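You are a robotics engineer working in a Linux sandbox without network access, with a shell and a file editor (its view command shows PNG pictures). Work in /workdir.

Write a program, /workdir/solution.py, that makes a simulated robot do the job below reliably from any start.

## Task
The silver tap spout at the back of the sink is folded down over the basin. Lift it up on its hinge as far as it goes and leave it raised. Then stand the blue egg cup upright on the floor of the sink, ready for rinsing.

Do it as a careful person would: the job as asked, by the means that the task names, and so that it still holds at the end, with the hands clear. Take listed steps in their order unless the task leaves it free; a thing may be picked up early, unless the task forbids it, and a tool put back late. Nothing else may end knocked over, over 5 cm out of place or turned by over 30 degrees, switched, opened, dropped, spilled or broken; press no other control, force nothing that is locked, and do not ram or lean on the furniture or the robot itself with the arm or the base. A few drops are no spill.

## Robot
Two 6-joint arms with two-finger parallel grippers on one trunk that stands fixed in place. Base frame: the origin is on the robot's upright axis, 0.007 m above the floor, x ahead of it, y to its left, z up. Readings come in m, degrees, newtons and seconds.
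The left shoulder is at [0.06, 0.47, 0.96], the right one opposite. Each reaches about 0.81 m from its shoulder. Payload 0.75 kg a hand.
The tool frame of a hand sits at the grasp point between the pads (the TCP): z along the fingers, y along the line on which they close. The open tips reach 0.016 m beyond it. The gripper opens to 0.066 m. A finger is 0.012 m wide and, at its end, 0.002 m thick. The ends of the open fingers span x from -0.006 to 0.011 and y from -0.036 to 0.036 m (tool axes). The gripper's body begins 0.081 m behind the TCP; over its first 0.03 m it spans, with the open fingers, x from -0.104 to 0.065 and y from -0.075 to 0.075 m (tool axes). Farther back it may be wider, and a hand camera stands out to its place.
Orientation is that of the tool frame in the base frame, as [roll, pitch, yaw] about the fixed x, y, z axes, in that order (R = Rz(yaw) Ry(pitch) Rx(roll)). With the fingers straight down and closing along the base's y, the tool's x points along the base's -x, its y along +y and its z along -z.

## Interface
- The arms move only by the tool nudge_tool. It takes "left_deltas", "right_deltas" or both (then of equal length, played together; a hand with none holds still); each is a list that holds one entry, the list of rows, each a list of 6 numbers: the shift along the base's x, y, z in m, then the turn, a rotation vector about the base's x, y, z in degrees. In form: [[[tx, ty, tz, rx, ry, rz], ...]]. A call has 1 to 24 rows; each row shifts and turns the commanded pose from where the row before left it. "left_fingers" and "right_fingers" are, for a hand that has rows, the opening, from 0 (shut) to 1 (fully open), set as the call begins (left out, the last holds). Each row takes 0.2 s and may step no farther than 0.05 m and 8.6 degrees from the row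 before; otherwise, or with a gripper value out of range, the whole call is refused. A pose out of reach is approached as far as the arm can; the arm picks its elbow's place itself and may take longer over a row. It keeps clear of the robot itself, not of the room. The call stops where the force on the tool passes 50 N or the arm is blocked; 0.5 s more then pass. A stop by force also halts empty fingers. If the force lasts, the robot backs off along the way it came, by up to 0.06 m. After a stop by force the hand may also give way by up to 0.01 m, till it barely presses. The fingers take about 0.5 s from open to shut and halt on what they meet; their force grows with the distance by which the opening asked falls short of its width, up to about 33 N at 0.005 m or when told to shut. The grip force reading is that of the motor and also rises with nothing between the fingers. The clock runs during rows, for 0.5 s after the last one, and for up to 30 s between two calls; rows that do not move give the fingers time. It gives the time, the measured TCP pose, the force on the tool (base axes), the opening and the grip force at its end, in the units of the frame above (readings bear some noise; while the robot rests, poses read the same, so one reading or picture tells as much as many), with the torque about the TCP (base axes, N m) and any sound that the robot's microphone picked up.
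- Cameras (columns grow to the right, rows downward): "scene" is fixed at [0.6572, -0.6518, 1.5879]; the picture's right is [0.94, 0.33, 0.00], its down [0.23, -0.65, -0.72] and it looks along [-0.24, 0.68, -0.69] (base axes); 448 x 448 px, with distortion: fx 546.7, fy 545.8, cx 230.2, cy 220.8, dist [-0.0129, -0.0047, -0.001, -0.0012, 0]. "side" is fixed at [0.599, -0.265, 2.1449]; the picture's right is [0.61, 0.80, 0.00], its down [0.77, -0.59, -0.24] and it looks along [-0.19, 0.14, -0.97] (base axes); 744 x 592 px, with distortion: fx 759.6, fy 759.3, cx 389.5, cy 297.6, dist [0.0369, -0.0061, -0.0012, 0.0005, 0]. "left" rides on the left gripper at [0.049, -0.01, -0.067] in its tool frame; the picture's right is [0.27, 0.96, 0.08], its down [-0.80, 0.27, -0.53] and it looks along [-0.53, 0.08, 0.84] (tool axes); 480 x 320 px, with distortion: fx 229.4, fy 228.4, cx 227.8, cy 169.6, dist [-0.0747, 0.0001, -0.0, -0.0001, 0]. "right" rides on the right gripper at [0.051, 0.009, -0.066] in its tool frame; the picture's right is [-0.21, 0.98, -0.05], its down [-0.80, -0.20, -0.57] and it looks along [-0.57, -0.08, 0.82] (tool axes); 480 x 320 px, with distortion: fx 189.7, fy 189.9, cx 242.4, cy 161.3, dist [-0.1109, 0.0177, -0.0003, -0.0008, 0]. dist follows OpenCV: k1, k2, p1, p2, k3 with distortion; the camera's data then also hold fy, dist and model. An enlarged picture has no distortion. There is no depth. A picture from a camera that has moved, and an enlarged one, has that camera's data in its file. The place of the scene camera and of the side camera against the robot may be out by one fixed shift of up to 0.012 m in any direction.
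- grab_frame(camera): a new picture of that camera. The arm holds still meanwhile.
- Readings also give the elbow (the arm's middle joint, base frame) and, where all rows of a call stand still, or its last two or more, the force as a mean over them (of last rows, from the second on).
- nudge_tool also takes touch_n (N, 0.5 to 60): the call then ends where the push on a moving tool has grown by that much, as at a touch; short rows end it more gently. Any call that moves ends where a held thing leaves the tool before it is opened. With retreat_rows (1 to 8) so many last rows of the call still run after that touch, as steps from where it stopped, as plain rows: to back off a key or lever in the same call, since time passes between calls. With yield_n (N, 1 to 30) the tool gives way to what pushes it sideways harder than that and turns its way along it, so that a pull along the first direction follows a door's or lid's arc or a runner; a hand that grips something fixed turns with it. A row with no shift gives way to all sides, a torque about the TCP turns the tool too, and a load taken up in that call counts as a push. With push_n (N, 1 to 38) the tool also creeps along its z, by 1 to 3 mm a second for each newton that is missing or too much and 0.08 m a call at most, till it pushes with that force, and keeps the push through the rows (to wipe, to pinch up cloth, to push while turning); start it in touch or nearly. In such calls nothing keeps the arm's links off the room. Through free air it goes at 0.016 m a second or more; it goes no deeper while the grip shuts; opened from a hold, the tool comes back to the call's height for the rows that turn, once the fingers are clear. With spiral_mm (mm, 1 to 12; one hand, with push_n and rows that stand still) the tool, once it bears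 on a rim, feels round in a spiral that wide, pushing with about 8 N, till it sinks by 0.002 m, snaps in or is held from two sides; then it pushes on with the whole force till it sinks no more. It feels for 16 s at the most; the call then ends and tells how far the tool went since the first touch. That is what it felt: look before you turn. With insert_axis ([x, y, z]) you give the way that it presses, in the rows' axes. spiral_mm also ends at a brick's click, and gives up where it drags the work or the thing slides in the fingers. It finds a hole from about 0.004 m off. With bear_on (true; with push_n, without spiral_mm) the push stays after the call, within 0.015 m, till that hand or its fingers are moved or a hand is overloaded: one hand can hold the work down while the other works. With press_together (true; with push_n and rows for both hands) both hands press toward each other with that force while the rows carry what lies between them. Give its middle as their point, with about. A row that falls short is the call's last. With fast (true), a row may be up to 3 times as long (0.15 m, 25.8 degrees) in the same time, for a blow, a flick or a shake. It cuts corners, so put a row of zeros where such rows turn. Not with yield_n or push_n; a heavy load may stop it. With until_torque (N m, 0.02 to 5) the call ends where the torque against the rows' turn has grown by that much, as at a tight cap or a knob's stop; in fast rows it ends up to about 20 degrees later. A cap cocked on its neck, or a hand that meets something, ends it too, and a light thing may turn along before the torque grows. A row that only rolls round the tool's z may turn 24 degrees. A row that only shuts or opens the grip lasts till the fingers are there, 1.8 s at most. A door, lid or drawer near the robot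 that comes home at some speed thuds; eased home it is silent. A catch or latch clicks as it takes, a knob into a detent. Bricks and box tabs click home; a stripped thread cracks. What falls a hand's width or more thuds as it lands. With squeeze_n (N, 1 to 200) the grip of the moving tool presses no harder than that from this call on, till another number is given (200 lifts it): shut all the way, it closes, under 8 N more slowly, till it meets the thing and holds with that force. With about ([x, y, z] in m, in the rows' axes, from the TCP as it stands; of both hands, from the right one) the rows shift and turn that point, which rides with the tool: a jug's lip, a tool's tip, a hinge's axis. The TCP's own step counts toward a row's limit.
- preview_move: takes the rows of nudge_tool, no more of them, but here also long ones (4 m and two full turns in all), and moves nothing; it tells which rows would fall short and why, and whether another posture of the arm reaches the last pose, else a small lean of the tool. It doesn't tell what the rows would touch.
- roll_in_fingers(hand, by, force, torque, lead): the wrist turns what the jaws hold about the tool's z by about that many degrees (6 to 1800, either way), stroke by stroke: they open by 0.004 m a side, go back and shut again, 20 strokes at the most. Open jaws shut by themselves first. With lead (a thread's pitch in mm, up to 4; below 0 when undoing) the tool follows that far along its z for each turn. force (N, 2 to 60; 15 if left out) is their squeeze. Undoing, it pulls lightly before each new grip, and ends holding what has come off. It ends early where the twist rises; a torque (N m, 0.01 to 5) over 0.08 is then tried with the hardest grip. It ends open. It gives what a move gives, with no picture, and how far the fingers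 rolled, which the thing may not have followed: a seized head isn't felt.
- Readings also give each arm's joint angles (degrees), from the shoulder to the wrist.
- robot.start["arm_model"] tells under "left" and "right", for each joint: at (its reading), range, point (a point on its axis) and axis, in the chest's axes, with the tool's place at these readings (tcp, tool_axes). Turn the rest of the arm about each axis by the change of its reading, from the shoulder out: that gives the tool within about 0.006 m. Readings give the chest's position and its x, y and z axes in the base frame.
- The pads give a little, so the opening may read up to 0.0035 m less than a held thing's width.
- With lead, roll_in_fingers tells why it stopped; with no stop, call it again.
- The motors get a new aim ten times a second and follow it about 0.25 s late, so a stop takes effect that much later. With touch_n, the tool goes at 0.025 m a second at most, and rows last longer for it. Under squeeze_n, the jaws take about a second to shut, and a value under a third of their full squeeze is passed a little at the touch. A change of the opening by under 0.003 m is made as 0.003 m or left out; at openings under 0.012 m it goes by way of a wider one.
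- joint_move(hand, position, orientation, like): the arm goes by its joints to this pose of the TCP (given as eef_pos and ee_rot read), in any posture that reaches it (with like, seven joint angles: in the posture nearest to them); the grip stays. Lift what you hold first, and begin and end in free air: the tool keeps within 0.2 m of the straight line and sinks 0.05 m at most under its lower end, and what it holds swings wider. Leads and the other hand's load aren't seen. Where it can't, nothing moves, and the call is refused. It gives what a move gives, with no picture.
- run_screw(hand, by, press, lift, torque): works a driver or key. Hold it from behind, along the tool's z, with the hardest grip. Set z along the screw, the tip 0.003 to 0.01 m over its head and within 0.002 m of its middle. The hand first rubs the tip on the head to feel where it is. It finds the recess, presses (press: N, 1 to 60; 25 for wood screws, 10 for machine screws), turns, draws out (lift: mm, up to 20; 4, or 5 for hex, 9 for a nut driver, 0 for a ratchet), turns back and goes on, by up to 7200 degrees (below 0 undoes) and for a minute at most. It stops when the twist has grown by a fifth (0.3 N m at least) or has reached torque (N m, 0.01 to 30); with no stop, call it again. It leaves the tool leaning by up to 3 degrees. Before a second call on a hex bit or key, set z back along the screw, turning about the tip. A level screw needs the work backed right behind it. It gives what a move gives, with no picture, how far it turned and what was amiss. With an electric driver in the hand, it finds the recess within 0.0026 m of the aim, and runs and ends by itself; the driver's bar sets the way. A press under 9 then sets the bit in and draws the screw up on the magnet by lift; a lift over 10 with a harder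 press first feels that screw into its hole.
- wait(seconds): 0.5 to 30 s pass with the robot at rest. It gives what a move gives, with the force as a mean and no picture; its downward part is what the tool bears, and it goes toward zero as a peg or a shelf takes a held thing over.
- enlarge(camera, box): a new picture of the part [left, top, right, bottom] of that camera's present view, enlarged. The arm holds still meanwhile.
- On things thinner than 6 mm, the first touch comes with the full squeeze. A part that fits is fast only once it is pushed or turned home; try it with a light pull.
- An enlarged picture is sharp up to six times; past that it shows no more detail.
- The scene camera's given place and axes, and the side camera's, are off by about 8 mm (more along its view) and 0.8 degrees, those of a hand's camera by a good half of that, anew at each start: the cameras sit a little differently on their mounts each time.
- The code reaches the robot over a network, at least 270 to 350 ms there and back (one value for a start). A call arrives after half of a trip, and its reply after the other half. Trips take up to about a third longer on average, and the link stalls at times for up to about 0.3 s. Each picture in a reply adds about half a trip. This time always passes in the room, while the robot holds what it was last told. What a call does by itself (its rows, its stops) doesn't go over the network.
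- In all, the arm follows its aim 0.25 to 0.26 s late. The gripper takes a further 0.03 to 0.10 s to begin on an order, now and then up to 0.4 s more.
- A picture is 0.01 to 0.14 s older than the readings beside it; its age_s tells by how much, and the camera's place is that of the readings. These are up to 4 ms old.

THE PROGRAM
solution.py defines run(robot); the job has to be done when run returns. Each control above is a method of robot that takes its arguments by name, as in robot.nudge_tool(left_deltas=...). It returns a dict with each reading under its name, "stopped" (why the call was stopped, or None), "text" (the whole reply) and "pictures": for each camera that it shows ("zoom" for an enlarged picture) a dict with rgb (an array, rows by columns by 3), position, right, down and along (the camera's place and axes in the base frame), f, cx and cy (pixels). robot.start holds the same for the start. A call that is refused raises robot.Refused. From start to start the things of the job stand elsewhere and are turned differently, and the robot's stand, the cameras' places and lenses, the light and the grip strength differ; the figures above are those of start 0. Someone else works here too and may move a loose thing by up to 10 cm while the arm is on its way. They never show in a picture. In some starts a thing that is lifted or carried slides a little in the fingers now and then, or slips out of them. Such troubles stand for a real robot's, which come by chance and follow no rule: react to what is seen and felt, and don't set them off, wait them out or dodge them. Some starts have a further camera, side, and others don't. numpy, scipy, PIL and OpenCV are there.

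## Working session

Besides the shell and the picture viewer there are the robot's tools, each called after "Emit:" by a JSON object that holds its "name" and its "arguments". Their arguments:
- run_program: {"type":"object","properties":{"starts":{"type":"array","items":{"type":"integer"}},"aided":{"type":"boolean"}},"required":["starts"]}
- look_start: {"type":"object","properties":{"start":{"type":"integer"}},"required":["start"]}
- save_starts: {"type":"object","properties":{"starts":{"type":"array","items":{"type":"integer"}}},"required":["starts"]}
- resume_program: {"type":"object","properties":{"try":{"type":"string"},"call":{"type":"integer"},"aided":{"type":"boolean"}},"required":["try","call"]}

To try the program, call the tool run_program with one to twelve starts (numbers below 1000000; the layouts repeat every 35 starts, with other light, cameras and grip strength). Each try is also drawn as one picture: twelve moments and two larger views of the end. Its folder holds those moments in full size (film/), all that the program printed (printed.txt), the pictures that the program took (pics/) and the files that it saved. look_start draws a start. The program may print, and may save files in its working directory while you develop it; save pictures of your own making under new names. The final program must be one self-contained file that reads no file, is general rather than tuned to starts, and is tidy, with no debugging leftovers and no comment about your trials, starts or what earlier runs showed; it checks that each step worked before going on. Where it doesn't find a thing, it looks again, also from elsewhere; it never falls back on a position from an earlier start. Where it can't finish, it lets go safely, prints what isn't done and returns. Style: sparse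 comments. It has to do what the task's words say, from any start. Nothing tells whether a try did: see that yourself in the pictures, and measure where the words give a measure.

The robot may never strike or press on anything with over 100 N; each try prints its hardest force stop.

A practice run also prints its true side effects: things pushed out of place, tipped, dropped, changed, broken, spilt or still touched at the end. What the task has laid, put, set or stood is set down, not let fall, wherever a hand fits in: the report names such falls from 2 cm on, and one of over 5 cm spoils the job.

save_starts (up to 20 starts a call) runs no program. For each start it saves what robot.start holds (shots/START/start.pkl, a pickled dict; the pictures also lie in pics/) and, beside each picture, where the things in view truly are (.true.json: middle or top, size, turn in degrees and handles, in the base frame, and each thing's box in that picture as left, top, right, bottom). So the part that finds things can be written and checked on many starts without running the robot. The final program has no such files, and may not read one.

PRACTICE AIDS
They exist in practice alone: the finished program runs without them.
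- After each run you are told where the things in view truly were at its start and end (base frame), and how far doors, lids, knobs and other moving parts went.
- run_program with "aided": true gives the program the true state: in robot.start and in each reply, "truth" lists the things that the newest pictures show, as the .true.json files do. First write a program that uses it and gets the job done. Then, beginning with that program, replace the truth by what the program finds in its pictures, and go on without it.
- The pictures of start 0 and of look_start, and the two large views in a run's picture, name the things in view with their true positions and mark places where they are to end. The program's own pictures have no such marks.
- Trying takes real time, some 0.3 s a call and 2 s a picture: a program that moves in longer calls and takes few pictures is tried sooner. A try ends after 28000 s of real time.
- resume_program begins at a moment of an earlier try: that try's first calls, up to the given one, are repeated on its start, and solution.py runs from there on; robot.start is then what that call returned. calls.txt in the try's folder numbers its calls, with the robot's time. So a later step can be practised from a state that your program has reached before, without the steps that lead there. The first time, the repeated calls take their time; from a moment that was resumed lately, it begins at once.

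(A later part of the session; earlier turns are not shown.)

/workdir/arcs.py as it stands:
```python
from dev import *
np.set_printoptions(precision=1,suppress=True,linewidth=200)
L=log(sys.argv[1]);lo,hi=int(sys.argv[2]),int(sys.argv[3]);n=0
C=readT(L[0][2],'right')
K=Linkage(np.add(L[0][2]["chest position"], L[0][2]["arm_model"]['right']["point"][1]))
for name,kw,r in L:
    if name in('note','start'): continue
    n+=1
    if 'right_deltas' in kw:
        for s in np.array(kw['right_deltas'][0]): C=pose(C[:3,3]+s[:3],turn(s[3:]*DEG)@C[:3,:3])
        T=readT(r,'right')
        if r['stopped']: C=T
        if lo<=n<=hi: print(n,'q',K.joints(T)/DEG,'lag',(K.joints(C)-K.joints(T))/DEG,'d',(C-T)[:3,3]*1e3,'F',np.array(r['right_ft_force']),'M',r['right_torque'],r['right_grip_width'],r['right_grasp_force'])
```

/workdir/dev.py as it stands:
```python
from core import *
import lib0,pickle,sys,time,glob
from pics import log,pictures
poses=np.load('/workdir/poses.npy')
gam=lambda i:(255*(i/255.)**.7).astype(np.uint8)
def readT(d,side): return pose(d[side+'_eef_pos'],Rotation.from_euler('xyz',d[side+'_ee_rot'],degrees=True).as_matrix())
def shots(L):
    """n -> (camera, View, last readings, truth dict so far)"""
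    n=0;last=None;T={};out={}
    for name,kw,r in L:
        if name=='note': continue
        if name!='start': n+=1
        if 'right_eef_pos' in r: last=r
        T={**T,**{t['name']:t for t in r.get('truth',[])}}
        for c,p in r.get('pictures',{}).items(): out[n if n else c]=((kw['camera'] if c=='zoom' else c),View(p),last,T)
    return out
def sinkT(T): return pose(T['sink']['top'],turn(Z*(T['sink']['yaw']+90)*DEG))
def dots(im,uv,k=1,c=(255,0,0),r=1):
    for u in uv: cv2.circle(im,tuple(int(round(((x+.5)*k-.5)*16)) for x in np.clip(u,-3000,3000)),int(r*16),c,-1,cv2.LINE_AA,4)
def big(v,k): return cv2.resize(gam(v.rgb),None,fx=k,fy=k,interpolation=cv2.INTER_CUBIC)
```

Emit:
{"name": "run_program", "arguments": {"starts": [12,13,15,16,17,18,19,20,21,22,23,24]}}

```text
start 12: the program ran to its end; ended at 147 s after 89 calls; force stops 0; side effects: none; picture: runs/010_start12/film.png
truly, at the start (base frame, m): tap spout middle [0.655, -0.133, 0.902], turned to 52.0 degrees (shut 0.0, open 52.0); egg cup middle [0.373, 0.103, 0.908], turned 91.0 degrees; sink top [0.529, -0.113, 0.762], turned -85.0 degrees; right igniter button middle [0.407, 0.271, 0.875], slid to -0.0 (shut 0.0, open 0.003); right hob knob middle [0.386, 0.304, 0.875], turned to 0.0 degrees (shut 0.0, open 150.0); sink plug middle [0.541, -0.117, 0.77], turned -110.0 degrees; hand shower middle [0.679, 0.035, 0.929], turned -85.0 degrees; plug chain middle [0.616, -0.156, 0.786]; pan support middle [0.528, 0.405, 0.9], turned -85.0 degrees; cutlery drawer middle [0.477, -0.129, 0.681], slid to 0.0 (shut 0.0, open 0.31); left hob knob middle [0.37, 0.479, 0.875], turned to 0.0 degrees (shut 0.0, open 150.0)
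truly, at the end (base frame, m): tap spout middle [0.69, -0.129, 0.976], turned to 0.0 degrees (shut 0.0, open 52.0); egg cup middle [0.59, -0.07, 0.792], turned 40.0 degrees; sink top [0.529, -0.113, 0.762], turned -85.0 degrees; left hob knob middle [0.37, 0.479, 0.875], turned to 0.0 degrees (shut 0.0, open 150.0); left igniter button middle [0.385, 0.516, 0.875], slid to -0.0 (shut 0.0, open 0.003); right hob knob middle [0.386, 0.304, 0.875], turned to 0.0 degrees (shut 0.0, open 150.0); wire clip middle [0.473, 0.463, 0.871], turned -85.0 degrees; right igniter button middle [0.407, 0.271, 0.875], slid to -0.0 (shut 0.0, open 0.003); pan support middle [0.528, 0.405, 0.9], turned -85.0 degrees
truly, parts that move: tap spout turns from 0 (shut) to 52 (open) degrees: 52 at the start, -0 to 52 on the way, 0 at the end; right igniter button slides from 0 (shut) to 3 (open) mm: -0 at the start, -0 to -0 on the way, -0 at the end; right hob knob turns from 0 (shut) to 150 (open) degrees: 0 at the start, 0 to 0 on the way, 0 at the end; cutlery drawer slides from 0 (shut) to 310 (open) mm: 0 at the start, 0 to 0 on the way, 0 at the end; left hob knob turns from 0 (shut) to 150 (open) degrees: 0 at the start, 0 to 0 on the way, 0 at the end; left igniter button slides from 0 (shut) to 3 (open) mm: -0 at the start, -0 to -0 on the way, -0 at the end; shower valve knob turns from 0 (shut) to 90 (open) degrees: 0 at the start, 0 to 0 on the way, 0 at the end; tap knob turns from 0 (shut) to 90 (open) degrees: -0 at the start, -0 to -0 on the way, -0 at the end
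Done: the spout is raised and the egg cup stands in the sink.

start 13: the program ran to its end; ended at 141 s after 81 calls; force stops 0; side effects: none; picture: runs/010_start13/film.png
truly, at the start (base frame, m): tap spout middle [0.651, -0.143, 0.903], turned to 52.0 degrees (shut 0.0, open 52.0); egg cup middle [0.369, 0.133, 0.911], turned 128.0 degrees; sink top [0.528, -0.114, 0.763], turned -89.0 degrees; right igniter button middle [0.435, 0.278, 0.876], slid to -0.0 (shut 0.0, open 0.003); right hob knob middle [0.416, 0.313, 0.876], turned to 0.0 degrees (shut 0.0, open 150.0); hand shower middle [0.688, 0.022, 0.931], turned -89.0 degrees
truly, at the end (base frame, m): tap spout middle [0.687, -0.143, 0.977], turned to 0.0 degrees (shut 0.0, open 52.0); egg cup middle [0.588, -0.072, 0.795], turned 74.0 degrees; sink top [0.528, -0.114, 0.763], turned -89.0 degrees; left hob knob middle [0.413, 0.488, 0.876], turned to 0.0 degrees (shut 0.0, open 150.0); left igniter button middle [0.431, 0.523, 0.876], slid to -0.0 (shut 0.0, open 0.003); right hob knob middle [0.416, 0.313, 0.876], turned to 0.0 degrees (shut 0.0, open 150.0); right igniter button middle [0.435, 0.278, 0.876], slid to -0.0 (shut 0.0, open 0.003); wire clip middle [0.515, 0.465, 0.873], turned -89.0 degrees; pan support middle [0.566, 0.403, 0.901], turned -89.0 degrees
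truly, parts that move: tap spout turns from 0 (shut) to 52 (open) degrees: 52 at the start, 0 to 52 on the way, 0 at the end; right igniter button slides from 0 (shut) to 3 (open) mm: -0 at the start, -0 to -0 on the way, -0 at the end; right hob knob turns from 0 (shut) to 150 (open) degrees: 0 at the start, 0 to 0 on the way, 0 at the end; left hob knob turns from 0 (shut) to 150 (open) degrees: 0 at the start, 0 to 0 on the way, 0 at the end; left igniter button slides from 0 (shut) to 3 (open) mm: -0 at the start, -0 to -0 on the way, -0 at the end; cutlery drawer slides from 0 (shut) to 310 (open) mm: 0 at the start, 0 to 0 on the way, 0 at the end; shower valve knob turns from 0 (shut) to 90 (open) degrees: 0 at the start, 0 to 0 on the way, 0 at the end; tap knob turns from 0 (shut) to 90 (open) degrees: -0 at the start, -0 to -0 on the way, -0 at the end
Done: the spout is raised and the egg cup stands in the sink.

start 15: the program ran to its end; ended at 142 s after 86 calls; force stops 0; side effects: none; picture: runs/010_start15/film.png
truly, at the start (base frame, m): tap spout middle [0.668, -0.146, 0.894], turned to 52.0 degrees (shut 0.0, open 52.0); egg cup middle [0.345, 0.103, 0.9], turned 131.0 degrees; sink top [0.543, -0.121, 0.754], turned -87.0 degrees; right igniter button middle [0.435, 0.266, 0.867], slid to -0.0 (shut 0.0, open 0.003); right hob knob middle [0.415, 0.301, 0.867], turned to 0.0 degrees (shut 0.0, open 150.0); hand shower middle [0.698, 0.021, 0.922], turned -87.0 degrees
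truly, at the end (base frame, m): tap spout middle [0.703, -0.144, 0.968], turned to 0.0 degrees (shut 0.0, open 52.0); egg cup middle [0.522, -0.068, 0.784], turned 139.0 degrees; sink top [0.543, -0.121, 0.754], turned -87.0 degrees; left hob knob middle [0.405, 0.475, 0.867], turned to 0.0 degrees (shut 0.0, open 150.0); left igniter button middle [0.421, 0.512, 0.867], slid to -0.0 (shut 0.0, open 0.003); right hob knob middle [0.415, 0.301, 0.867], turned to 0.0 degrees (shut 0.0, open 150.0); wire clip middle [0.507, 0.456, 0.864], turned -87.0 degrees; right igniter button middle [0.435, 0.266, 0.867], slid to -0.0 (shut 0.0, open 0.003); pan support middle [0.561, 0.397, 0.892], turned -87.0 degrees
truly, parts that move: tap spout turns from 0 (shut) to 52 (open) degrees: 52 at the start, -0 to 52 on the way, 0 at the end; right igniter button slides from 0 (shut) to 3 (open) mm: -0 at the start, -0 to -0 on the way, -0 at the end; right hob knob turns from 0 (shut) to 150 (open) degrees: 0 at the start, 0 to 0 on the way, 0 at the end; left hob knob turns from 0 (shut) to 150 (open) degrees: 0 at the start, 0 to 0 on the way, 0 at the end; left igniter button slides from 0 (shut) to 3 (open) mm: -0 at the start, -0 to -0 on the way, -0 at the end; cutlery drawer slides from 0 (shut) to 310 (open) mm: 0 at the start, 0 to 0 on the way, 0 at the end; tap knob turns from 0 (shut) to 90 (open) degrees: -0 at the start, -0 to -0 on the way, -0 at the end; shower valve knob turns from 0 (shut) to 90 (open) degrees: 0 at the start, 0 to 0 on the way, 0 at the end
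Done: the spout is raised and the egg cup stands in the sink.

start 16: the program ran to its end; ended at 147 s after 94 calls; force stops 0; side effects: none; picture: runs/010_start16/film.png
truly, at the start (base frame, m): tap spout middle [0.666, -0.174, 0.902], turned to 52.0 degrees (shut 0.0, open 52.0); egg cup middle [0.37, 0.103, 0.908], turned -132.0 degrees; sink top [0.545, -0.137, 0.762], turned -93.0 degrees; right igniter button middle [0.477, 0.26, 0.875], slid to -0.0 (shut 0.0, open 0.003); right hob knob middle [0.46, 0.296, 0.875], turned to 0.0 degrees (shut 0.0, open 150.0); plug chain middle [0.619, -0.197, 0.786]; sink plug middle [0.555, -0.142, 0.771], turned -118.0 degrees; tap knob middle [0.754, -0.249, 0.905], turned to -0.0 degrees (shut 0.0, open 90.0)
truly, at the end (base frame, m): tap spout middle [0.701, -0.175, 0.976], turned to 0.2 degrees (shut 0.0, open 52.0); egg cup middle [0.548, -0.071, 0.792], turned 179.0 degrees; sink top [0.545, -0.137, 0.762], turned -93.0 degrees; left hob knob middle [0.468, 0.471, 0.875], turned to 0.0 degrees (shut 0.0, open 150.0); left igniter button middle [0.488, 0.506, 0.875], slid to -0.0 (shut 0.0, open 0.003); right hob knob middle [0.46, 0.296, 0.875], turned to 0.0 degrees (shut 0.0, open 150.0); right igniter button middle [0.477, 0.26, 0.875], slid to -0.0 (shut 0.0, open 0.003)
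truly, parts that move: tap spout turns from 0 (shut) to 52 (open) degrees: 52 at the start, -0 to 52 on the way, 0.2 at the end; right igniter button slides from 0 (shut) to 3 (open) mm: -0 at the start, -0 to -0 on the way, -0 at the end; right hob knob turns from 0 (shut) to 150 (open) degrees: 0 at the start, 0 to 0 on the way, 0 at the end; tap knob turns from 0 (shut) to 90 (open) degrees: -0 at the start, -0 to -0 on the way, -0 at the end; left hob knob turns from 0 (shut) to 150 (open) degrees: 0 at the start, 0 to 0 on the way, 0 at the end; left igniter button slides from 0 (shut) to 3 (open) mm: -0 at the start, -0 to -0 on the way, -0 at the end; cutlery drawer slides from 0 (shut) to 310 (open) mm: 0 at the start, 0 to 0 on the way, 0 at the end; shower valve knob turns from 0 (shut) to 90 (open) degrees: 0 at the start, 0 to 0 on the way, 0 at the end
Done: the spout is raised and the egg cup stands in the sink.

start 17: the program ran to its end; ended at 141 s after 84 calls; force stops 0; side effects: none; picture: runs/010_start17/film.png
truly, at the start (base frame, m): tap spout middle [0.651, -0.173, 0.904], turned to 52.0 degrees (shut 0.0, open 52.0); egg cup middle [0.351, 0.066, 0.913], turned 49.0 degrees; sink top [0.526, -0.145, 0.764], turned -88.0 degrees; right igniter button middle [0.428, 0.245, 0.877], slid to -0.0 (shut 0.0, open 0.003); right hob knob middle [0.409, 0.28, 0.877], turned to 0.0 degrees (shut 0.0, open 150.0); sink plug middle [0.537, -0.15, 0.772], turned -113.0 degrees; plug chain middle [0.609, -0.195, 0.788]; hand shower middle [0.685, -0.007, 0.931], turned -88.0 degrees; cutlery drawer middle [0.473, -0.159, 0.683], slid to 0.0 (shut 0.0, open 0.31); tap knob middle [0.744, -0.241, 0.906], turned to -0.0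 degrees (shut 0.0, open 90.0)
truly, at the end (base frame, m): tap spout middle [0.686, -0.172, 0.978], turned to 0.0 degrees (shut 0.0, open 52.0); egg cup middle [0.529, -0.084, 0.797], turned 57.0 degrees; sink top [0.526, -0.145, 0.764], turned -88.0 degrees; left hob knob middle [0.403, 0.455, 0.877], turned to 0.0 degrees (shut 0.0, open 150.0); left igniter button middle [0.42, 0.491, 0.877], slid to -0.0 (shut 0.0, open 0.003); right hob knob middle [0.409, 0.28, 0.877], turned to 0.0 degrees (shut 0.0, open 150.0); wire clip middle [0.505, 0.433, 0.873], turned -88.0 degrees; right igniter button middle [0.428, 0.245, 0.877], slid to -0.0 (shut 0.0, open 0.003); pan support middle [0.557, 0.372, 0.902], turned -88.0 degrees
truly, parts that move: tap spout turns from 0 (shut) to 52 (open) degrees: 52 at the start, -0 to 52 on the way, 0 at the end; right igniter button slides from 0 (shut) to 3 (open) mm: -0 at the start, -0 to -0 on the way, -0 at the end; right hob knob turns from 0 (shut) to 150 (open) degrees: 0 at the start, 0 to 0 on the way, 0 at the end; cutlery drawer slides from 0 (shut) to 310 (open) mm: 0 at the start, 0 to 0 on the way, 0 at the end; tap knob turns from 0 (shut) to 90 (open) degrees: -0 at the start, -0 to -0 on the way, -0 at the end; left hob knob turns from 0 (shut) to 150 (open) degrees: 0 at the start, 0 to 0 on the way, 0 at the end; left igniter button slides from 0 (shut) to 3 (open) mm: -0 at the start, -0 to -0 on the way, -0 at the end; shower valve knob turns from 0 (shut) to 90 (open) degrees: 0 at the start, 0 to 0 on the way, 0 at the end
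Done: the spout is raised and the egg cup stands in the sink.

start 18: the program ran to its end; ended at 162 s after 97 calls; force stops 0; side effects: none; picture: runs/010_start18/film.png
truly, at the start (base frame, m): tap spout middle [0.704, -0.244, 0.901], turned to 52.0 degrees (shut 0.0, open 52.0); egg cup middle [0.493, 0.064, 0.908], turned -155.0 degrees; sink top [0.586, -0.198, 0.761], turned -97.0 degrees; right igniter button middle [0.548, 0.203, 0.874], slid to -0.0 (shut 0.0, open 0.003); right hob knob middle [0.534, 0.24, 0.874], turned to 0.0 degrees (shut 0.0, open 150.0)
truly, at the end (base frame, m): tap spout middle [0.739, -0.248, 0.975], turned to 0.0 degrees (shut 0.0, open 52.0); egg cup middle [0.652, -0.166, 0.792], turned 157.0 degrees; sink top [0.586, -0.198, 0.761], turned -97.0 degrees
truly, parts that move: tap spout turns from 0 (shut) to 52 (open) degrees: 52 at the start, -0 to 52 on the way, 0 at the end; right igniter button slides from 0 (shut) to 3 (open) mm: -0 at the start, -0 to -0 on the way, -0 at the end; right hob knob turns from 0 (shut) to 150 (open) degrees: 0 at the start, 0 to 0 on the way, 0 at the end; cutlery drawer slides from 0 (shut) to 310 (open) mm: 0 at the start, 0 to 0 on the way, 0 at the end; tap knob turns from 0 (shut) to 90 (open) degrees: -0 at the start, -0 to -0 on the way, -0 at the end; shower valve knob turns from 0 (shut) to 90 (open) degrees: 0 at the start, 0 to 0 on the way, 0 at the end; left hob knob turns from 0 (shut) to 150 (open) degrees: 0 at the start, 0 to 0 on the way, 0 at the end; left igniter button slides from 0 (shut) to 3 (open) mm: -0 at the start, -0 to -0 on the way, -0 at the end
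Done: the spout is raised and the egg cup stands in the sink.

start 19: the program ran to its end; ended at 144 s after 85 calls; force stops 0; side effects: none; picture: runs/010_start19/film.png
truly, at the start (base frame, m): tap spout middle [0.692, -0.192, 0.9], turned to 52.0 degrees (shut 0.0, open 52.0); egg cup middle [0.403, 0.086, 0.908], turned -138.0 degrees; sink top [0.571, -0.155, 0.76], turned -93.0 degrees; right igniter button middle [0.504, 0.242, 0.873], slid to -0.0 (shut 0.0, open 0.003); right hob knob middle [0.487, 0.278, 0.873], turned to 0.0 degrees (shut 0.0, open 150.0)
truly, at the end (base frame, m): tap spout middle [0.727, -0.194, 0.974], turned to 0.0 degrees (shut 0.0, open 52.0); egg cup middle [0.557, -0.074, 0.792], turned -131.0 degrees; sink top [0.571, -0.155, 0.76], turned -93.0 degrees; left hob knob middle [0.496, 0.453, 0.873], turned to 0.0 degrees (shut 0.0, open 150.0); left igniter button middle [0.516, 0.488, 0.873], slid to -0.0 (shut 0.0, open 0.003); right hob knob middle [0.487, 0.278, 0.873], turned to 0.0 degrees (shut 0.0, open 150.0)
truly, parts that move: tap spout turns from 0 (shut) to 52 (open) degrees: 52 at the start, -0 to 52 on the way, 0 at the end; right igniter button slides from 0 (shut) to 3 (open) mm: -0 at the start, -0 to -0 on the way, -0 at the end; right hob knob turns from 0 (shut) to 150 (open) degrees: 0 at the start, 0 to 0 on the way, 0 at the end; left hob knob turns from 0 (shut) to 150 (open) degrees: 0 at the start, 0 to 0 on the way, 0 at the end; left igniter button slides from 0 (shut) to 3 (open) mm: -0 at the start, -0 to -0 on the way, -0 at the end; cutlery drawer slides from 0 (shut) to 310 (open) mm: 0 at the start, 0 to 0 on the way, 0 at the end; shower valve knob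 turns from 0 (shut) to 90 (open) degrees: 0 at the start, 0 to 0 on the way, 0 at the end; tap knob turns from 0 (shut) to 90 (open) degrees: -0 at the start, -0 to -0 on the way, -0 at the end
Done: the spout is raised and the egg cup stands in the sink.

start 20: the program ran to its end; ended at 175 s after 107 calls; force stops 0; side effects: none; picture: runs/010_start20/film.png
truly, at the start (base frame, m): tap spout middle [0.631, -0.118, 0.901], turned to 52.0 degrees (shut 0.0, open 52.0); egg cup middle [0.315, 0.129, 0.909], turned 72.0 degrees; sink top [0.506, -0.096, 0.761], turned -86.0 degrees; right igniter button middle [0.39, 0.289, 0.874], slid to -0.0 (shut 0.0, open 0.003); right hob knob middle [0.369, 0.323, 0.874], turned to 0.0 degrees (shut 0.0, open 150.0); sink plug middle [0.517, -0.1, 0.77], turned -111.0 degrees; hand shower middle [0.658, 0.049, 0.929], turned -86.0 degrees; plug chain middle [0.591, -0.141, 0.785]; tap knob middle [0.727, -0.182, 0.904], turned to -0.0 degrees (shut 0.0, open 90.0); pan support middle [0.513, 0.422, 0.899], turned -86.0 degrees; cutlery drawer middle [0.453, -0.112, 0.68], slid to 0.0 (shut 0.0, open 0.31)
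truly, at the end (base frame, m): tap spout middle [0.666, -0.116, 0.975], turned to 0.0 degrees (shut 0.0, open 52.0); egg cup middle [0.566, -0.051, 0.793], turned 17.0 degrees; sink top [0.506, -0.096, 0.761], turned -86.0 degrees; left hob knob middle [0.356, 0.497, 0.874], turned to 0.0 degrees (shut 0.0, open 150.0); left igniter button middle [0.371, 0.534, 0.874], slid to -0.0 (shut 0.0, open 0.003); right hob knob middle [0.369, 0.323, 0.874], turned to 0.0 degrees (shut 0.0, open 150.0); wire clip middle [0.458, 0.48, 0.871], turned -86.0 degrees; right igniter button middle [0.39, 0.289, 0.874], slid to -0.0 (shut 0.0, open 0.003); pan support middle [0.513, 0.422, 0.899], turned -86.0 degrees
truly, parts that move: tap spout turns from 0 (shut) to 52 (open) degrees: 52 at the start, -0 to 52 on the way, 0 at the end; right igniter button slides from 0 (shut) to 3 (open) mm: -0 at the start, -0 to -0 on the way, -0 at the end; right hob knob turns from 0 (shut) to 150 (open) degrees: 0 at the start, 0 to 0 on the way, 0 at the end; tap knob turns from 0 (shut) to 90 (open) degrees: -0 at the start, -0 to -0 on the way, -0 at the end; cutlery drawer slides from 0 (shut) to 310 (open) mm: 0 at the start, 0 to 0 on the way, 0 at the end; left hob knob turns from 0 (shut) to 150 (open) degrees: 0 at the start, 0 to 0 on the way, 0 at the end; left igniter button slides from 0 (shut) to 3 (open) mm: -0 at the start, -0 to -0 on the way, -0 at the end; shower valve knob turns from 0 (shut) to 90 (open) degrees: 0 at the start, 0 to 0 on the way, 0 at the end
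Done: the spout is raised and the egg cup stands in the sink.

start 21: the program ran to its end; ended at 191 s after 118 calls; force stops 0; side effects: none; picture: runs/010_start21/film.png
truly, at the start (base frame, m): tap spout middle [0.717, -0.18, 0.894], turned to 52.0 degrees (shut 0.0, open 52.0); egg cup middle [0.474, 0.073, 0.899], turned 75.0 degrees; sink top [0.592, -0.158, 0.754], turned -86.0 degrees; right igniter button middle [0.477, 0.227, 0.867], slid to -0.0 (shut 0.0, open 0.003); right hob knob middle [0.456, 0.261, 0.867], turned to 0.0 degrees (shut 0.0, open 150.0); left hob knob middle [0.443, 0.436, 0.867], turned to 0.0 degrees (shut 0.0, open 150.0)
truly, at the end (base frame, m): tap spout middle [0.752, -0.178, 0.968], turned to 0.0 degrees (shut 0.0, open 52.0); egg cup middle [0.589, -0.1, 0.783], turned 84.0 degrees; sink top [0.592, -0.158, 0.754], turned -86.0 degrees; left hob knob middle [0.443, 0.436, 0.867], turned to 0.0 degrees (shut 0.0, open 150.0); left igniter button middle [0.458, 0.473, 0.867], slid to -0.0 (shut 0.0, open 0.003); right hob knob middle [0.456, 0.261, 0.867], turned to 0.0 degrees (shut 0.0, open 150.0)
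truly, parts that move: tap spout turns from 0 (shut) to 52 (open) degrees: 52 at the start, -0 to 52 on the way, 0 at the end; right igniter button slides from 0 (shut) to 3 (open) mm: -0 at the start, -0 to -0 on the way, -0 at the end; right hob knob turns from 0 (shut) to 150 (open) degrees: 0 at the start, 0 to 0 on the way, 0 at the end; left hob knob turns from 0 (shut) to 150 (open) degrees: 0 at the start, 0 to 0 on the way, 0 at the end; left igniter button slides from 0 (shut) to 3 (open) mm: -0 at the start, -0 to -0 on the way, -0 at the end; cutlery drawer slides from 0 (shut) to 310 (open) mm: 0 at the start, 0 to 0 on the way, 0 at the end; tap knob turns from 0 (shut) to 90 (open) degrees: -0 at the start, -0 to -0 on the way, -0 at the end; shower valve knob turns from 0 (shut) to 90 (open) degrees: 0 at the start, 0 to 0 on the way, 0 at the end
Done: the spout is raised and the egg cup stands in the sink.

start 22: the program ran to its end; ended at 206 s after 106 calls; force stops 0; side effects: none; picture: runs/010_start22/film.png
truly, at the start (base frame, m): tap spout middle [0.673, -0.114, 0.888], turned to 52.0 degrees (shut 0.0, open 52.0); egg cup middle [0.376, 0.16, 0.894], turned -87.0 degrees; sink top [0.548, -0.087, 0.748], turned -88.0 degrees; right igniter button middle [0.446, 0.302, 0.861], slid to -0.0 (shut 0.0, open 0.003); right hob knob middle [0.427, 0.336, 0.861], turned to 0.0 degrees (shut 0.0, open 150.0); sink plug middle [0.559, -0.092, 0.757], turned -113.0 degrees; plug chain middle [0.632, -0.135, 0.772]; cutlery drawer middle [0.495, -0.101, 0.667], slid to 0.0 (shut 0.0, open 0.31); hand shower middle [0.706, 0.052, 0.916], turned -88.0 degrees
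truly, at the end (base frame, m): tap spout middle [0.673, -0.114, 0.889], turned to 51.4 degrees (shut 0.0, open 52.0); egg cup middle [0.376, 0.16, 0.894], turned -87.0 degrees; sink top [0.548, -0.087, 0.748], turned -88.0 degrees; left hob knob middle [0.42, 0.511, 0.861], turned to 0.0 degrees (shut 0.0, open 150.0); left igniter button middle [0.436, 0.548, 0.861], slid to -0.0 (shut 0.0, open 0.003); right hob knob middle [0.427, 0.336, 0.861], turned to 0.0 degrees (shut 0.0, open 150.0); right igniter button middle [0.446, 0.302, 0.861], slid to -0.0 (shut 0.0, open 0.003); wire clip middle [0.522, 0.491, 0.858], turned -88.0 degrees
truly, parts that move: tap spout turns from 0 (shut) to 52 (open) degrees: 52 at the start, 51.4 to 52 on the way, 51.4 at the end; right igniter button slides from 0 (shut) to 3 (open) mm: -0 at the start, -0 to -0 on the way, -0 at the end; right hob knob turns from 0 (shut) to 150 (open) degrees: 0 at the start, 0 to 0 on the way, 0 at the end; cutlery drawer slides from 0 (shut) to 310 (open) mm: 0 at the start, 0 to 0 on the way, 0 at the end; left hob knob turns from 0 (shut) to 150 (open) degrees: 0 at the start, 0 to 0 on the way, 0 at the end; left igniter button slides from 0 (shut) to 3 (open) mm: -0 at the start, -0 to -0 on the way, -0 at the end; tap knob turns from 0 (shut) to 90 (open) degrees: -0 at the start, -0 to -0 on the way, -0 at the end; shower valve knob turns from 0 (shut) to 90 (open) degrees: 0 at the start, 0 to 0 on the way, 0 at the end
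Not done: raise the spout and stand the egg cup in the sink, because the spout doesn't come up to its stop.

start 23: the program ran to its end; ended at 155 s after 89 calls; force stops 0; side effects: none; picture: runs/010_start23/film.png
truly, at the start (base frame, m): tap spout middle [0.677, -0.192, 0.898], turned to 52.0 degrees (shut 0.0, open 52.0); egg cup middle [0.427, 0.082, 0.906], turned 165.0 degrees; sink top [0.556, -0.152, 0.758], turned -94.0 degrees; right igniter button middle [0.499, 0.247, 0.871], slid to -0.0 (shut 0.0, open 0.003); right hob knob middle [0.484, 0.283, 0.871], turned to 0.0 degrees (shut 0.0, open 150.0)
truly, at the end (base frame, m): tap spout middle [0.712, -0.195, 0.972], turned to 0.0 degrees (shut 0.0, open 52.0); egg cup middle [0.621, -0.117, 0.79], turned 133.0 degrees; sink top [0.556, -0.152, 0.758], turned -94.0 degrees; left hob knob middle [0.497, 0.458, 0.871], turned to 0.0 degrees (shut 0.0, open 150.0); left igniter button middle [0.517, 0.492, 0.871], slid to -0.0 (shut 0.0, open 0.003); right hob knob middle [0.484, 0.283, 0.871], turned to 0.0 degrees (shut 0.0, open 150.0)
truly, parts that move: tap spout turns from 0 (shut) to 52 (open) degrees: 52 at the start, -0 to 52 on the way, 0 at the end; right igniter button slides from 0 (shut) to 3 (open) mm: -0 at the start, -0 to -0 on the way, -0 at the end; right hob knob turns from 0 (shut) to 150 (open) degrees: 0 at the start, 0 to 0 on the way, 0 at the end; left hob knob turns from 0 (shut) to 150 (open) degrees: 0 at the start, 0 to 0 on the way, 0 at the end; left igniter button slides from 0 (shut) to 3 (open) mm: -0 at the start, -0 to -0 on the way, -0 at the end; cutlery drawer slides from 0 (shut) to 310 (open) mm: 0 at the start, 0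 to 0 on the way, 0 at the end; shower valve knob turns from 0 (shut) to 90 (open) degrees: 0 at the start, 0 to 0 on the way, 0 at the end; tap knob turns from 0 (shut) to 90 (open) degrees: -0 at the start, -0 to -0 on the way, -0 at the end
Done: the spout is raised and the egg cup stands in the sink.

start 24: the program ran to its end; ended at 150 s after 94 calls; force stops 0; side effects: none; picture: runs/010_start24/film.png
truly, at the start (base frame, m): tap spout middle [0.617, -0.094, 0.886], turned to 52.0 degrees (shut 0.0, open 52.0); egg cup middle [0.315, 0.139, 0.892], turned -152.0 degrees; sink top [0.492, -0.072, 0.746], turned -86.0 degrees; right igniter button middle [0.377, 0.314, 0.859], slid to -0.0 (shut 0.0, open 0.003); right hob knob middle [0.356, 0.348, 0.859], turned to 0.0 degrees (shut 0.0, open 150.0); sink plug middle [0.503, -0.076, 0.755], turned -111.0 degrees; plug chain middle [0.573, -0.123, 0.77]; hand shower middle [0.644, 0.073, 0.914], turned -86.0 degrees; cutlery drawer middle [0.439, -0.087, 0.665], slid to 0.0 (shut 0.0, open 0.31); tap knob middle [0.713, -0.158, 0.889], turned to -0.0 degrees (shut 0.0, open 90.0)
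truly, at the end (base frame, m): tap spout middle [0.652, -0.092, 0.96], turned to 0.3 degrees (shut 0.0, open 52.0); egg cup middle [0.509, -0.003, 0.776], turned 172.0 degrees; sink top [0.492, -0.072, 0.746], turned -86.0 degrees; left hob knob middle [0.343, 0.522, 0.859], turned to 0.0 degrees (shut 0.0, open 150.0); left igniter button middle [0.359, 0.559, 0.859], slid to -0.0 (shut 0.0, open 0.003); right hob knob middle [0.356, 0.348, 0.859], turned to 0.0 degrees (shut 0.0, open 150.0); right igniter button middle [0.377, 0.314, 0.859], slid to -0.0 (shut 0.0, open 0.003); wire clip middle [0.446, 0.505, 0.856], turned -86.0 degrees; pan support middle [0.5, 0.446, 0.884], turned -86.0 degrees
truly, parts that move: tap spout turns from 0 (shut) to 52 (open) degrees: 52 at the start, -0 to 52 on the way, 0.3 at the end; right igniter button slides from 0 (shut) to 3 (open) mm: -0 at the start, -0 to -0 on the way, -0 at the end; right hob knob turns from 0 (shut) to 150 (open) degrees: 0 at the start, 0 to 0 on the way, 0 at the end; cutlery drawer slides from 0 (shut) to 310 (open) mm: 0 at the start, 0 to 0 on the way, 0 at the end; tap knob turns from 0 (shut) to 90 (open) degrees: -0 at the start, -0 to -0 on the way, -0 at the end; left hob knob turns from 0 (shut) to 150 (open) degrees: 0 at the start, 0 to 0 on the way, 0 at the end; left igniter button slides from 0 (shut) to 3 (open) mm: -0 at the start, -0 to -0 on the way, -0 at the end; shower valve knob turns from 0 (shut) to 90 (open) degrees: 0 at the start, 0 to 0 on the way, 0 at the end
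Done: the spout is raised and the egg cup stands in the sink.
```

```bash
cd /workdir && sed -n 1,62p runs/010_start22/notes.txt | grep -vE 'route|move l' | cut -c1-175 | tail -n 48; for d in runs/010_*; do grep -H ODD $d/notes.txt | cut -c6-150; done
```

```text
[10]    move r 12 [-0.2154  0.2036  0.2406] err [4.6 3.6 0.6] [ 1.3 -0.5 -0.1] q [ 63.  35.  59.   9.  51. -16.] lag [ 0.7  0.4 -1.  -1.6 -0.6  1.4]
[12]    move r 13 [-0.2259  0.1563  0.227 ] err [ -5.9  -3.7 -13. ] [-1.6  0.7  0.7] q [ 71.  30.  69. -24.  56.  45.] lag [ 0.3 -1.6 -0.5 -0.7  0.8  0.8]
[13] calib 331 4 [1.4392 0.5105 4.2201] [ 1.1 -0.3  0.4 -2.6  0.2  2.2  0.1  0.3  0. ]
[15]   spout views [(0, 0.4, 0.5), (-4, 0.46, 0.22)] 0 0.066
[15] spout seen 0.0 2
[15] spout margins [-1.9 -1.6 -1.4 -1.1 -0.8 -0.6 -0.4 -0.1  0.1  0.3  0.5  0.6  0.8  0.9  1.1]
[16]    move r 18 [ 0.0175 -0.0214  0.1613] err [-2.8 10.   3.2] [ 0.5 -0.5  2.2] q [  47.   40.   90. -109.   45.  131.] lag [ 0.1  0.7 -0.7  1.3  0.5 -0.5]
[17]    move r 1 [ 0.0203 -0.0271  0.1623] err [0.  4.3 4.2] [ 0.4 -1.3  1.1] q [  47.   40.   90. -109.   47.  132.] lag [ 0.   0.8 -1.2  0.8  0.7 -0.5]
[18]    move r 1 [ 0.0193 -0.0307  0.1571] err [-1.   0.7 -1. ] [-0.1 -0.1  0.2] q [  47.   40.   90. -107.   47.  130.] lag [-0.1  0.7 -1.5  1.3  0.4 -0.9]
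[19]    move r 8 [ 0.0872 -0.0322  0.1361] err [-0.6 -0.8 -3.8] [-0.   0.3 -0.3] q [  41.   51.   74. -105.   41.  123.] lag [-0.1  0.5 -1.5  1.1  0.2 -0.9]
[20]    move r 1 [ 0.0888 -0.0318  0.1367] err [ 0.9 -0.4 -3.3] [0.  0.4 0.1] q [  41.   51.   74. -105.   40.  123.] lag [ 0.1 -1.9 -1.3  1.2  0.7 -0.8]
[21]    move r 1 [ 0.0872 -0.0299  0.1381] err [-0.6  1.5 -1.8] [0.  0.2 0.1] q [  41.   50.   74. -105.   40.  123.] lag [ 0.2 -2.1 -0.5  0.9  0.8 -0.7]
[22]    move r 1 [ 0.0891 -0.0328  0.139 ] err [ 1.2 -1.4 -0.9] [-0.1  0.1 -0.2] q [  41.   50.   74. -105.   40.  123.] lag [ 0.1 -2.2 -0.3  0.8  0.9 -0.3]
[23]    move r 1 [ 0.0885 -0.0334  0.1408] err [ 0.7 -2.   0.8] [ 0.3 -0.1 -0.1] q [  41.   50.   74. -106.   40.  124.] lag [ 0.4 -2.  -0.6  1.1  0.9 -0.9]
[24]    move r 1 [ 0.088  -0.0307  0.1388] err [ 0.1  0.7 -1.1] [-0.2 -0.2  0.2] q [  41.   50.   74. -106.   41.  123.] lag [ 0.4  0.3 -1.4  1.6  0.9 -1.2]
[26] pinched 0.0252 [-0.2733  2.1155 -1.1267]
[27]   arc -0.5 f 4 [-4.2 -1.9 -3.6] 0.0246
[28]   arc -0.6 f 9 [11.1  7.8 -9. ] 0.0244
[29]   arc -0.5 f 15 [ 23.5  16.7 -14.1] 0.0244
[30]   arc -0.3 f 19 [ 26.4  20.5 -18.6] 0.0246
[31]   arc -0.3 f 23 [ 29.6  24.7 -22.1] 0.0246
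[35]    move r 7 [ 0.0183 -0.0299  0.1635] err [-0.1 -0.2  3.1] [ 0.  -0.3  0.1] q [  47.   39.   90. -103.   44.  123.] lag [ 0.4 -1.7 -0.8  1.3  0.8 -1. ]
[37]    move r 32 [-0.4199 -0.2713  0.3877] err [-7.3  0.2 14.9] [2.7 0.3 1.9] q [ 46. -43. 110.   5. 111.  -4.] lag [ 1.1 -0.7  1.8 -0.7 -1.2  0.8]
[39]   spout views [(0, 0.39, 0.5), (-4, 0.45, 0.22)] -1 0.067
[39] spout seen -1.0 2
[39] spout margins [-1.9 -1.6 -1.4 -1.1 -0.8 -0.6 -0.4 -0.1  0.1  0.3  0.5  0.6  0.8  0.9  1.1]
[42]    move r 50 [ 0.0122 -0.0182  0.1574] err [-8.1 13.2 -0.7] [0.3 0.8 2. ] q [  48.   40.   90. -107.   45.  130.] lag [-0.1  0.6 -1.6  1.2  0.1 -0.8]
[43]    move r 1 [ 0.0205 -0.0306  0.1598] err [0.3 0.8 1.7] [ 0.  -0.1 -0.2] q [  47.   40.   90. -106.   47.  129.] lag [-0.2  0.6 -1.3  0.7  0.6 -0.3]
[44]    move r 8 [ 0.0887 -0.0308  0.14  ] err [0.8 0.6 0.1] [ 0.3 -0.6  0.8] q [  41.   50.   74. -108.   40.  125.] lag [ 0.   0.6 -1.8  1.6  0.5 -1.4]
[46] pinched 0.0255 [ 0.938   2.0107 -0.4413]
[47]   arc -0.0 f 1 [-3.5 -1.1 -1.1] 0.0255
[48]   arc 0.0 f 8 [12.1  9.7 -7.6] 0.0255
[49]   arc 0.2 f 11 [ 13.9   9.4 -11.2] 0.0255
[50]   arc 0.3 f 15 [ 13.7  10.5 -14.7] 0.0255
[51]   arc 0.4 f 20 [ 20.9  13.8 -19.7] 0.0255
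[52]   arc 0.4 f 23 [ 21.9  16.6 -22.8] 0.0255
[53]   arc 0.5 f 27 [ 27.7  21.6 -27.1] 0.0255
[57]    move r 7 [ 0.0125 -0.0375  0.1376] err [ -8.6  -7.  -24.8] [-1.8  2.6  0.1] q [  46.   39.   92. -102.   42.  122.] lag [ 0.4 -1.6 -0.5  1.   1.1 -0.5]
[59]    move r 32 [-0.4195 -0.2707  0.3852] err [-6.9  0.8 12.4] [2.5 0.5 2. ] q [ 46. -42. 111.   5. 110.  -4.] lag [ 1.1 -0.8  1.6 -0.7 -1.1  0.8]
[61]   spout views [(0, 0.4, 0.5), (-4, 0.46, 0.22)] 0 0.069
[61] spout seen 0.0 2
[61] spout margins [-1.9 -1.6 -1.4 -1.1 -0.8 -0.6 -0.4 -0.1  0.1  0.3  0.5  0.6  0.8  0.9  1.1]
[64]    move r 50 [ 0.0116 -0.0169  0.1558] err [-8.6 14.5 -2.2] [0.4 0.9 2. ] q [  48.   40.   90. -107.   45.  130.] lag [-0.2  0.7 -1.8  0.7  0.1 -0.5]
[65]    move r 1 [ 0.0216 -0.032   0.1597] err [ 1.4 -0.6  1.6] [ 0.1 -0.7 -0.2] q [  46.   40.   90. -108.   47.  130.] lag [-0.1  0.6 -1.7  1.5  0.5 -1.1]
[66]    move r 7 [ 0.089  -0.0296  0.1436] err [1.2 1.8 3.6] [ 0.7 -1.4  0.5] q [  41.   50.   74. -108.   41.  126.] lag [-0.1  0.5 -1.9  1.8 -0.2 -1.7]
[67]    move r 1 [ 0.0881 -0.0307  0.1389] err [ 0.2  0.7 -1.1] [-0.   0.   0.4] q [  41.   50.   74. -106.   40.  124.] lag [ 0.   0.4 -2.   2.4  0.2 -2.1]
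[69] pinched 0.0246 [-0.5812  2.15   -1.2139]
[70]   arc -0.1 f 2 [-1.3  1.2 -2.3] 0.0246
010_start20/notes.txt:[34] ODD {'stopped': 'stopped in row 2 (right hand): the held thing left the tool; the commanded pose is now the measured o
010_start21/notes.txt:[34] ODD {'stopped': 'stopped in row 2 (right hand): the arm was blocked (hand on something outside); the commanded pose is
```

```bash
cd /workdir && for d in runs/010_*; do echo $d $(grep -E ' arc |pinched' $d/notes.txt | awk '/pinched/{printf "P%s ", $3; next}{printf "%d:%s ", $3, $5}'); echo "     " $(grep held $d/notes.txt | grep -v ODD | awk '{print $3}' ); done
```

```text
runs/010_start12 P0.0243 0:0 0:6 1:11 2:13 2:16 3:17 5:18 14:12 18:13 21:15 26:13 31:13 35:19 38:23 42:26 43:28 44:29 45:29 46:32 47:34
      0.0433 0.0432 0.0432
runs/010_start13 P0.0257 0:2 0:6 0:11 1:13 3:12 7:13 10:13 14:14 19:13 24:12 29:11 33:13 36:15 42:19 43:21 44:22 44:28 44:32
      0.0445 0.0445 0.0445
runs/010_start15 P0.0253 0:6 2:14 4:13 7:14 12:13 17:12 22:12 27:13 31:13 36:17 41:21 42:22 43:23 44:22 45:23 46:25 46:31
      0.0413 0.041 0.041
runs/010_start16 P0.0233 0:2 0:5 0:10 1:12 3:14 5:16 8:15 11:15 14:13 19:14 23:12 29:14 35:20 39:24 40:25 41:24 42:28 43:27 43:28 44:29 45:30 47:32 48:32 48:34
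      0.0418 0.0422 0.0422 0.0422
runs/010_start17 P0.0238 0:0 0:8 0:12 1:14 4:13 7:13 10:14 14:13 19:12 24:11 29:12 34:15 39:19 41:17 42:20 43:21 43:22 44:22 45:23 46:23 46:29 46:36
      0.0406 0.0394 0.0394 0.0394
runs/010_start18 P0.0262 1:6 1:8 4:14 6:13 9:13 12:14 17:13 21:14 26:12 31:13 35:16 39:21 40:22 41:23 42:23 43:25 44:24 45:24 46:27 46:27 47:37
      0.0432 0.0422 0.0422
runs/010_start19 P0.0249 0:6 1:13 4:13 7:13 11:14 16:13 21:10 25:14 30:13 34:19 38:22 42:25 44:22 44:23 46:25 46:31 46:36
      0.0444 0.0444 0.0444
runs/010_start20 P0.0249 0:2 0:7 0:11 2:13 4:12 8:12 12:13 16:11 20:11 24:12 28:11 35:10 41:6 P0.0266 48:17 49:18 50:21 50:26 50:29
      0.043 0.043 0.043
runs/010_start21 P0.0256 0:2 0:6 0:12 0:15 2:16 4:17 4:19 4:21 4:23 5:24 6:26 7:27 10:-0 P0.0263 15:3 15:6 17:12 23:12 29:12 34:12 38:16 43:18 44:19 45:20 46:19 47:20 48:21 49:21 50:23 51:23 52:32
      0.04 0.04 0.04
runs/010_start22 P0.0252 0:4 0:9 0:15 0:19 0:23 P0.0255 0:1 0:8 0:11 0:15 0:20 0:23 0:27 P0.0246 0:2 0:7 0:14 0:17 0:22 0:25 P0.0244 0:-1 0:5 0:10 0:14 0:18 0:21 0:26
     
runs/010_start23 P0.0238 0:3 0:7 0:11 1:13 4:14 6:15 9:15 14:13 17:12 21:13 26:13 29:14 36:5 39:21 40:23 41:21 41:23 42:25 43:26 44:26 45:28 46:29 47:32 47:38
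      0.0425 0.0425 0.0425
runs/010_start24 P0.0236 0:0 0:6 1:11 2:13 5:14 8:13 11:12 15:12 19:13 23:12 28:11 34:16 39:11 40:21 40:20 41:23 42:23 43:23 44:25 45:25 46:26 47:27 47:30 47:35
      0.0438 0.0452 0.0452 0.0452
```

```bash
cd /workdir && python3 arcs.py 010_start22 46 56 | cut -c1-175; echo; python3 arcs.py 010_start21 22 34 | cut -c1-175 | sed -n '1~2p'; echo; python3 arcs.py 010_start13 20 28 | cut -c1-175 | sed -n '1~2p'; ls runs/010_start22/film
```

```text
46 q [  41.    50.4   73.9 -107.3   39.9  124.9] lag [-0.   0.5 -1.5  1.2  0.7 -1. ] d [ 3.7 -0.4  3.6] F [-11.   -7.1   4.4] M [-0.28, -0.32, -0.41] 0.0255 25.6
47 q [  41.    50.4   73.8 -106.8   39.8  124.1] lag [-0.  -0.5 -1.3  1.8  0.5 -1.6] d [ 3.9 -0.4 12.6] F [-3.5 -1.1 -1.1] M [-0.05, -0.37, -0.43] 0.0255 25.7
48 q [  40.9   50.1   73.9 -105.8   39.1  123. ] lag [ 0.  -1.2 -1.4  2.   0.9 -1.9] d [ 4.4 -0.4 21.4] F [12.1  9.7 -7.6] M [-0.11, -0.29, -0.48] 0.0255 25.0
49 q [  40.9   49.8   73.9 -104.6   38.6  121.3] lag [ 0.  -1.9 -1.4  1.9  1.1 -1.8] d [ 5.  -0.4 29.9] F [ 13.9   9.4 -11.2] M [0.14, 0.01, -0.33] 0.0255 25.4
50 q [  40.9   49.7   73.7 -103.4   38.4  119.9] lag [-0.  -2.7 -1.4  2.   1.1 -2. ] d [ 5.5 -0.4 38.7] F [ 13.7  10.5 -14.7] M [0.01, -0.25, -0.47] 0.0255 25.2
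51 q [  40.8   49.4   73.7 -102.4   38.1  118.5] lag [ 0.  -3.3 -1.6  2.2  1.2 -2.2] d [ 6.2 -0.2 47.3] F [ 20.9  13.8 -19.7] M [-0.05, -0.26, -0.63] 0.0255 25.3
52 q [  40.9   49.4   73.4 -101.    37.9  116.8] lag [-0.  -4.1 -1.5  2.2  1.2 -2.2] d [ 6.6 -0.3 56.3] F [ 21.9  16.6 -22.8] M [-0.09, -0.34, -0.59] 0.0255 25.6
53 q [ 40.9  49.3  73.2 -99.7  37.7 115.1] lag [-0.1 -4.8 -1.6  2.3  1.3 -2.4] d [ 7.  -0.5 65.1] F [ 27.7  21.6 -27.1] M [-0.02, -0.35, -0.61] 0.0255 25.5
54 q [ 40.9  49.3  73.2 -99.9  37.5 115.3] lag [ 0.1 -0.7 -1.6  1.8  0.8 -1.6] d [ 4.4  1.3 17.6] F [13.1 10.3 -6.3] M [-0.15, -0.26, -0.83] 0.0255 25.4
55 q [ 40.9  49.3  73.2 -99.7  37.5 115.1] lag [ 0.1 -0.7 -1.6  1.6  0.8 -1.3] d [ 4.4  1.3 17.7] F [-2.  -2.7 -0.3] M [-0.06, -0.08, 0.1] 0.0655 0.0
56 q [ 40.8  49.2  73.2 -99.8  37.4 115.2] lag [ 0.1 -0.7 -1.6  1.7  0.9 -1.4] d [ 4.4  1.1 17.7] F [-3.  -1.7 -0.4] M [-0.04, -0.05, 0.07] 0.0655 0.1

22 q [  31.8   48.6   75.7 -117.    32.2  133.3] lag [-0.1 -0.5 -1.5  3.2  0.2 -2.8] d [ 4.7 -1.4 13. ] F [-1.  -1.6 -2. ] M [0.01, -0.31, -0.17] 0.0256 15.6
24 q [  31.8   48.2   75.4 -113.8   31.2  129.6] lag [-0.1 -2.  -1.4  3.1  0.4 -2.8] d [ 5.5 -1.4 30.7] F [ 13.    7.3 -12.2] M [-0.1, -0.27, -0.3] 0.0252 18.7
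26 q [  31.8   47.4   75.1 -110.1   30.   125.6] lag [-0.1 -3.  -1.6  2.8  0.8 -2.7] d [ 6.5 -1.6 44.3] F [ 14.7   8.1 -15.7] M [-0.09, -0.22, -0.29] 0.0252 18.8
28 q [  31.8   46.5   74.6 -106.    29.2  121.2] lag [-0.1 -3.6 -2.1  2.6  0.9 -3. ] d [ 7.9 -1.6 55.8] F [ 10.    6.2 -19.2] M [-0.01, -0.22, -0.2] 0.0252 18.6
30 q [  31.9   46.5   73.7 -101.4   28.7  116.2] lag [-0.3 -4.8 -2.5  2.5  0.8 -3.1] d [ 9.6 -1.9 73.8] F [  6.8   8.2 -23.6] M [-0.07, -0.19, -0.2] 0.0248 17.7
32 q [ 31.9  46.5  72.  -95.3  28.5 109.5] lag [-0.4 -5.9 -2.5  1.2  0.6 -2. ] d [ 9.6 -1.9 88.2] F [ -0.4   6.2 -26. ] M [-0.22, -0.19, -0.29] 0.0248 17.5
34 q [ 31.7  46.5  70.  -90.4  28.3 103.8] lag [0. 0. 0. 0. 0. 0.] d [0. 0. 0.] F [0.4 0.2 0.4] M [0.06, -0.01, 0.35] 0.0245 16.4

20 q [ 39.4  43.2  80.4 -98.3  39.3 117.2] lag [-0.4 -0.2  0.  -1.9 -1.1  2.1] d [3.4 1.  4.3] F [-14.7 -11.    4.8] M [-0.06, -0.07, -0.31] 0.0659 0.0
22 q [ 39.3  43.3  80.1 -98.2  39.3 117.2] lag [-0.4 -0.3  0.3 -2.  -1.1  2. ] d [2.1 1.2 3.4] F [-14.  -12.    5.6] M [0.01, 0.04, 0.14] 0.0257 15.7
24 q [ 39.4  43.3  79.7 -96.2  39.1 114.7] lag [-0.4 -2.2  0.4 -1.2 -1.3  0.9] d [ 2.8  1.3 21.8] F [ 1.2  0.9 -6. ] M [-0.01, -0.3, -0.32] 0.0257 16.1
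26 q [ 39.4  42.8  79.2 -93.1  38.8 111.2] lag [-0.4 -3.4  0.3 -1.3 -1.2  0.7] d [ 3.8  1.2 36.7] F [  5.9   4.5 -12.8] M [-0.07, -0.16, -0.39] 0.0257 15.1
28 q [ 39.3  41.6  78.4 -89.7  38.6 107. ] lag [-0.5 -3.6  0.  -1.5 -1.3  0.8] d [ 4.4  1.2 42.1] F [  3.1   2.4 -13. ] M [-0.07, -0.09, -0.28] 0.0257 15.9
00_0s.png
01_9s.png
02_35s.png
03_46s.png
04_68s.png
05_83s.png
06_100s.png
07_112s.png
08_136s.png
09_157s.png
10_186s.png
11_206s.png
```

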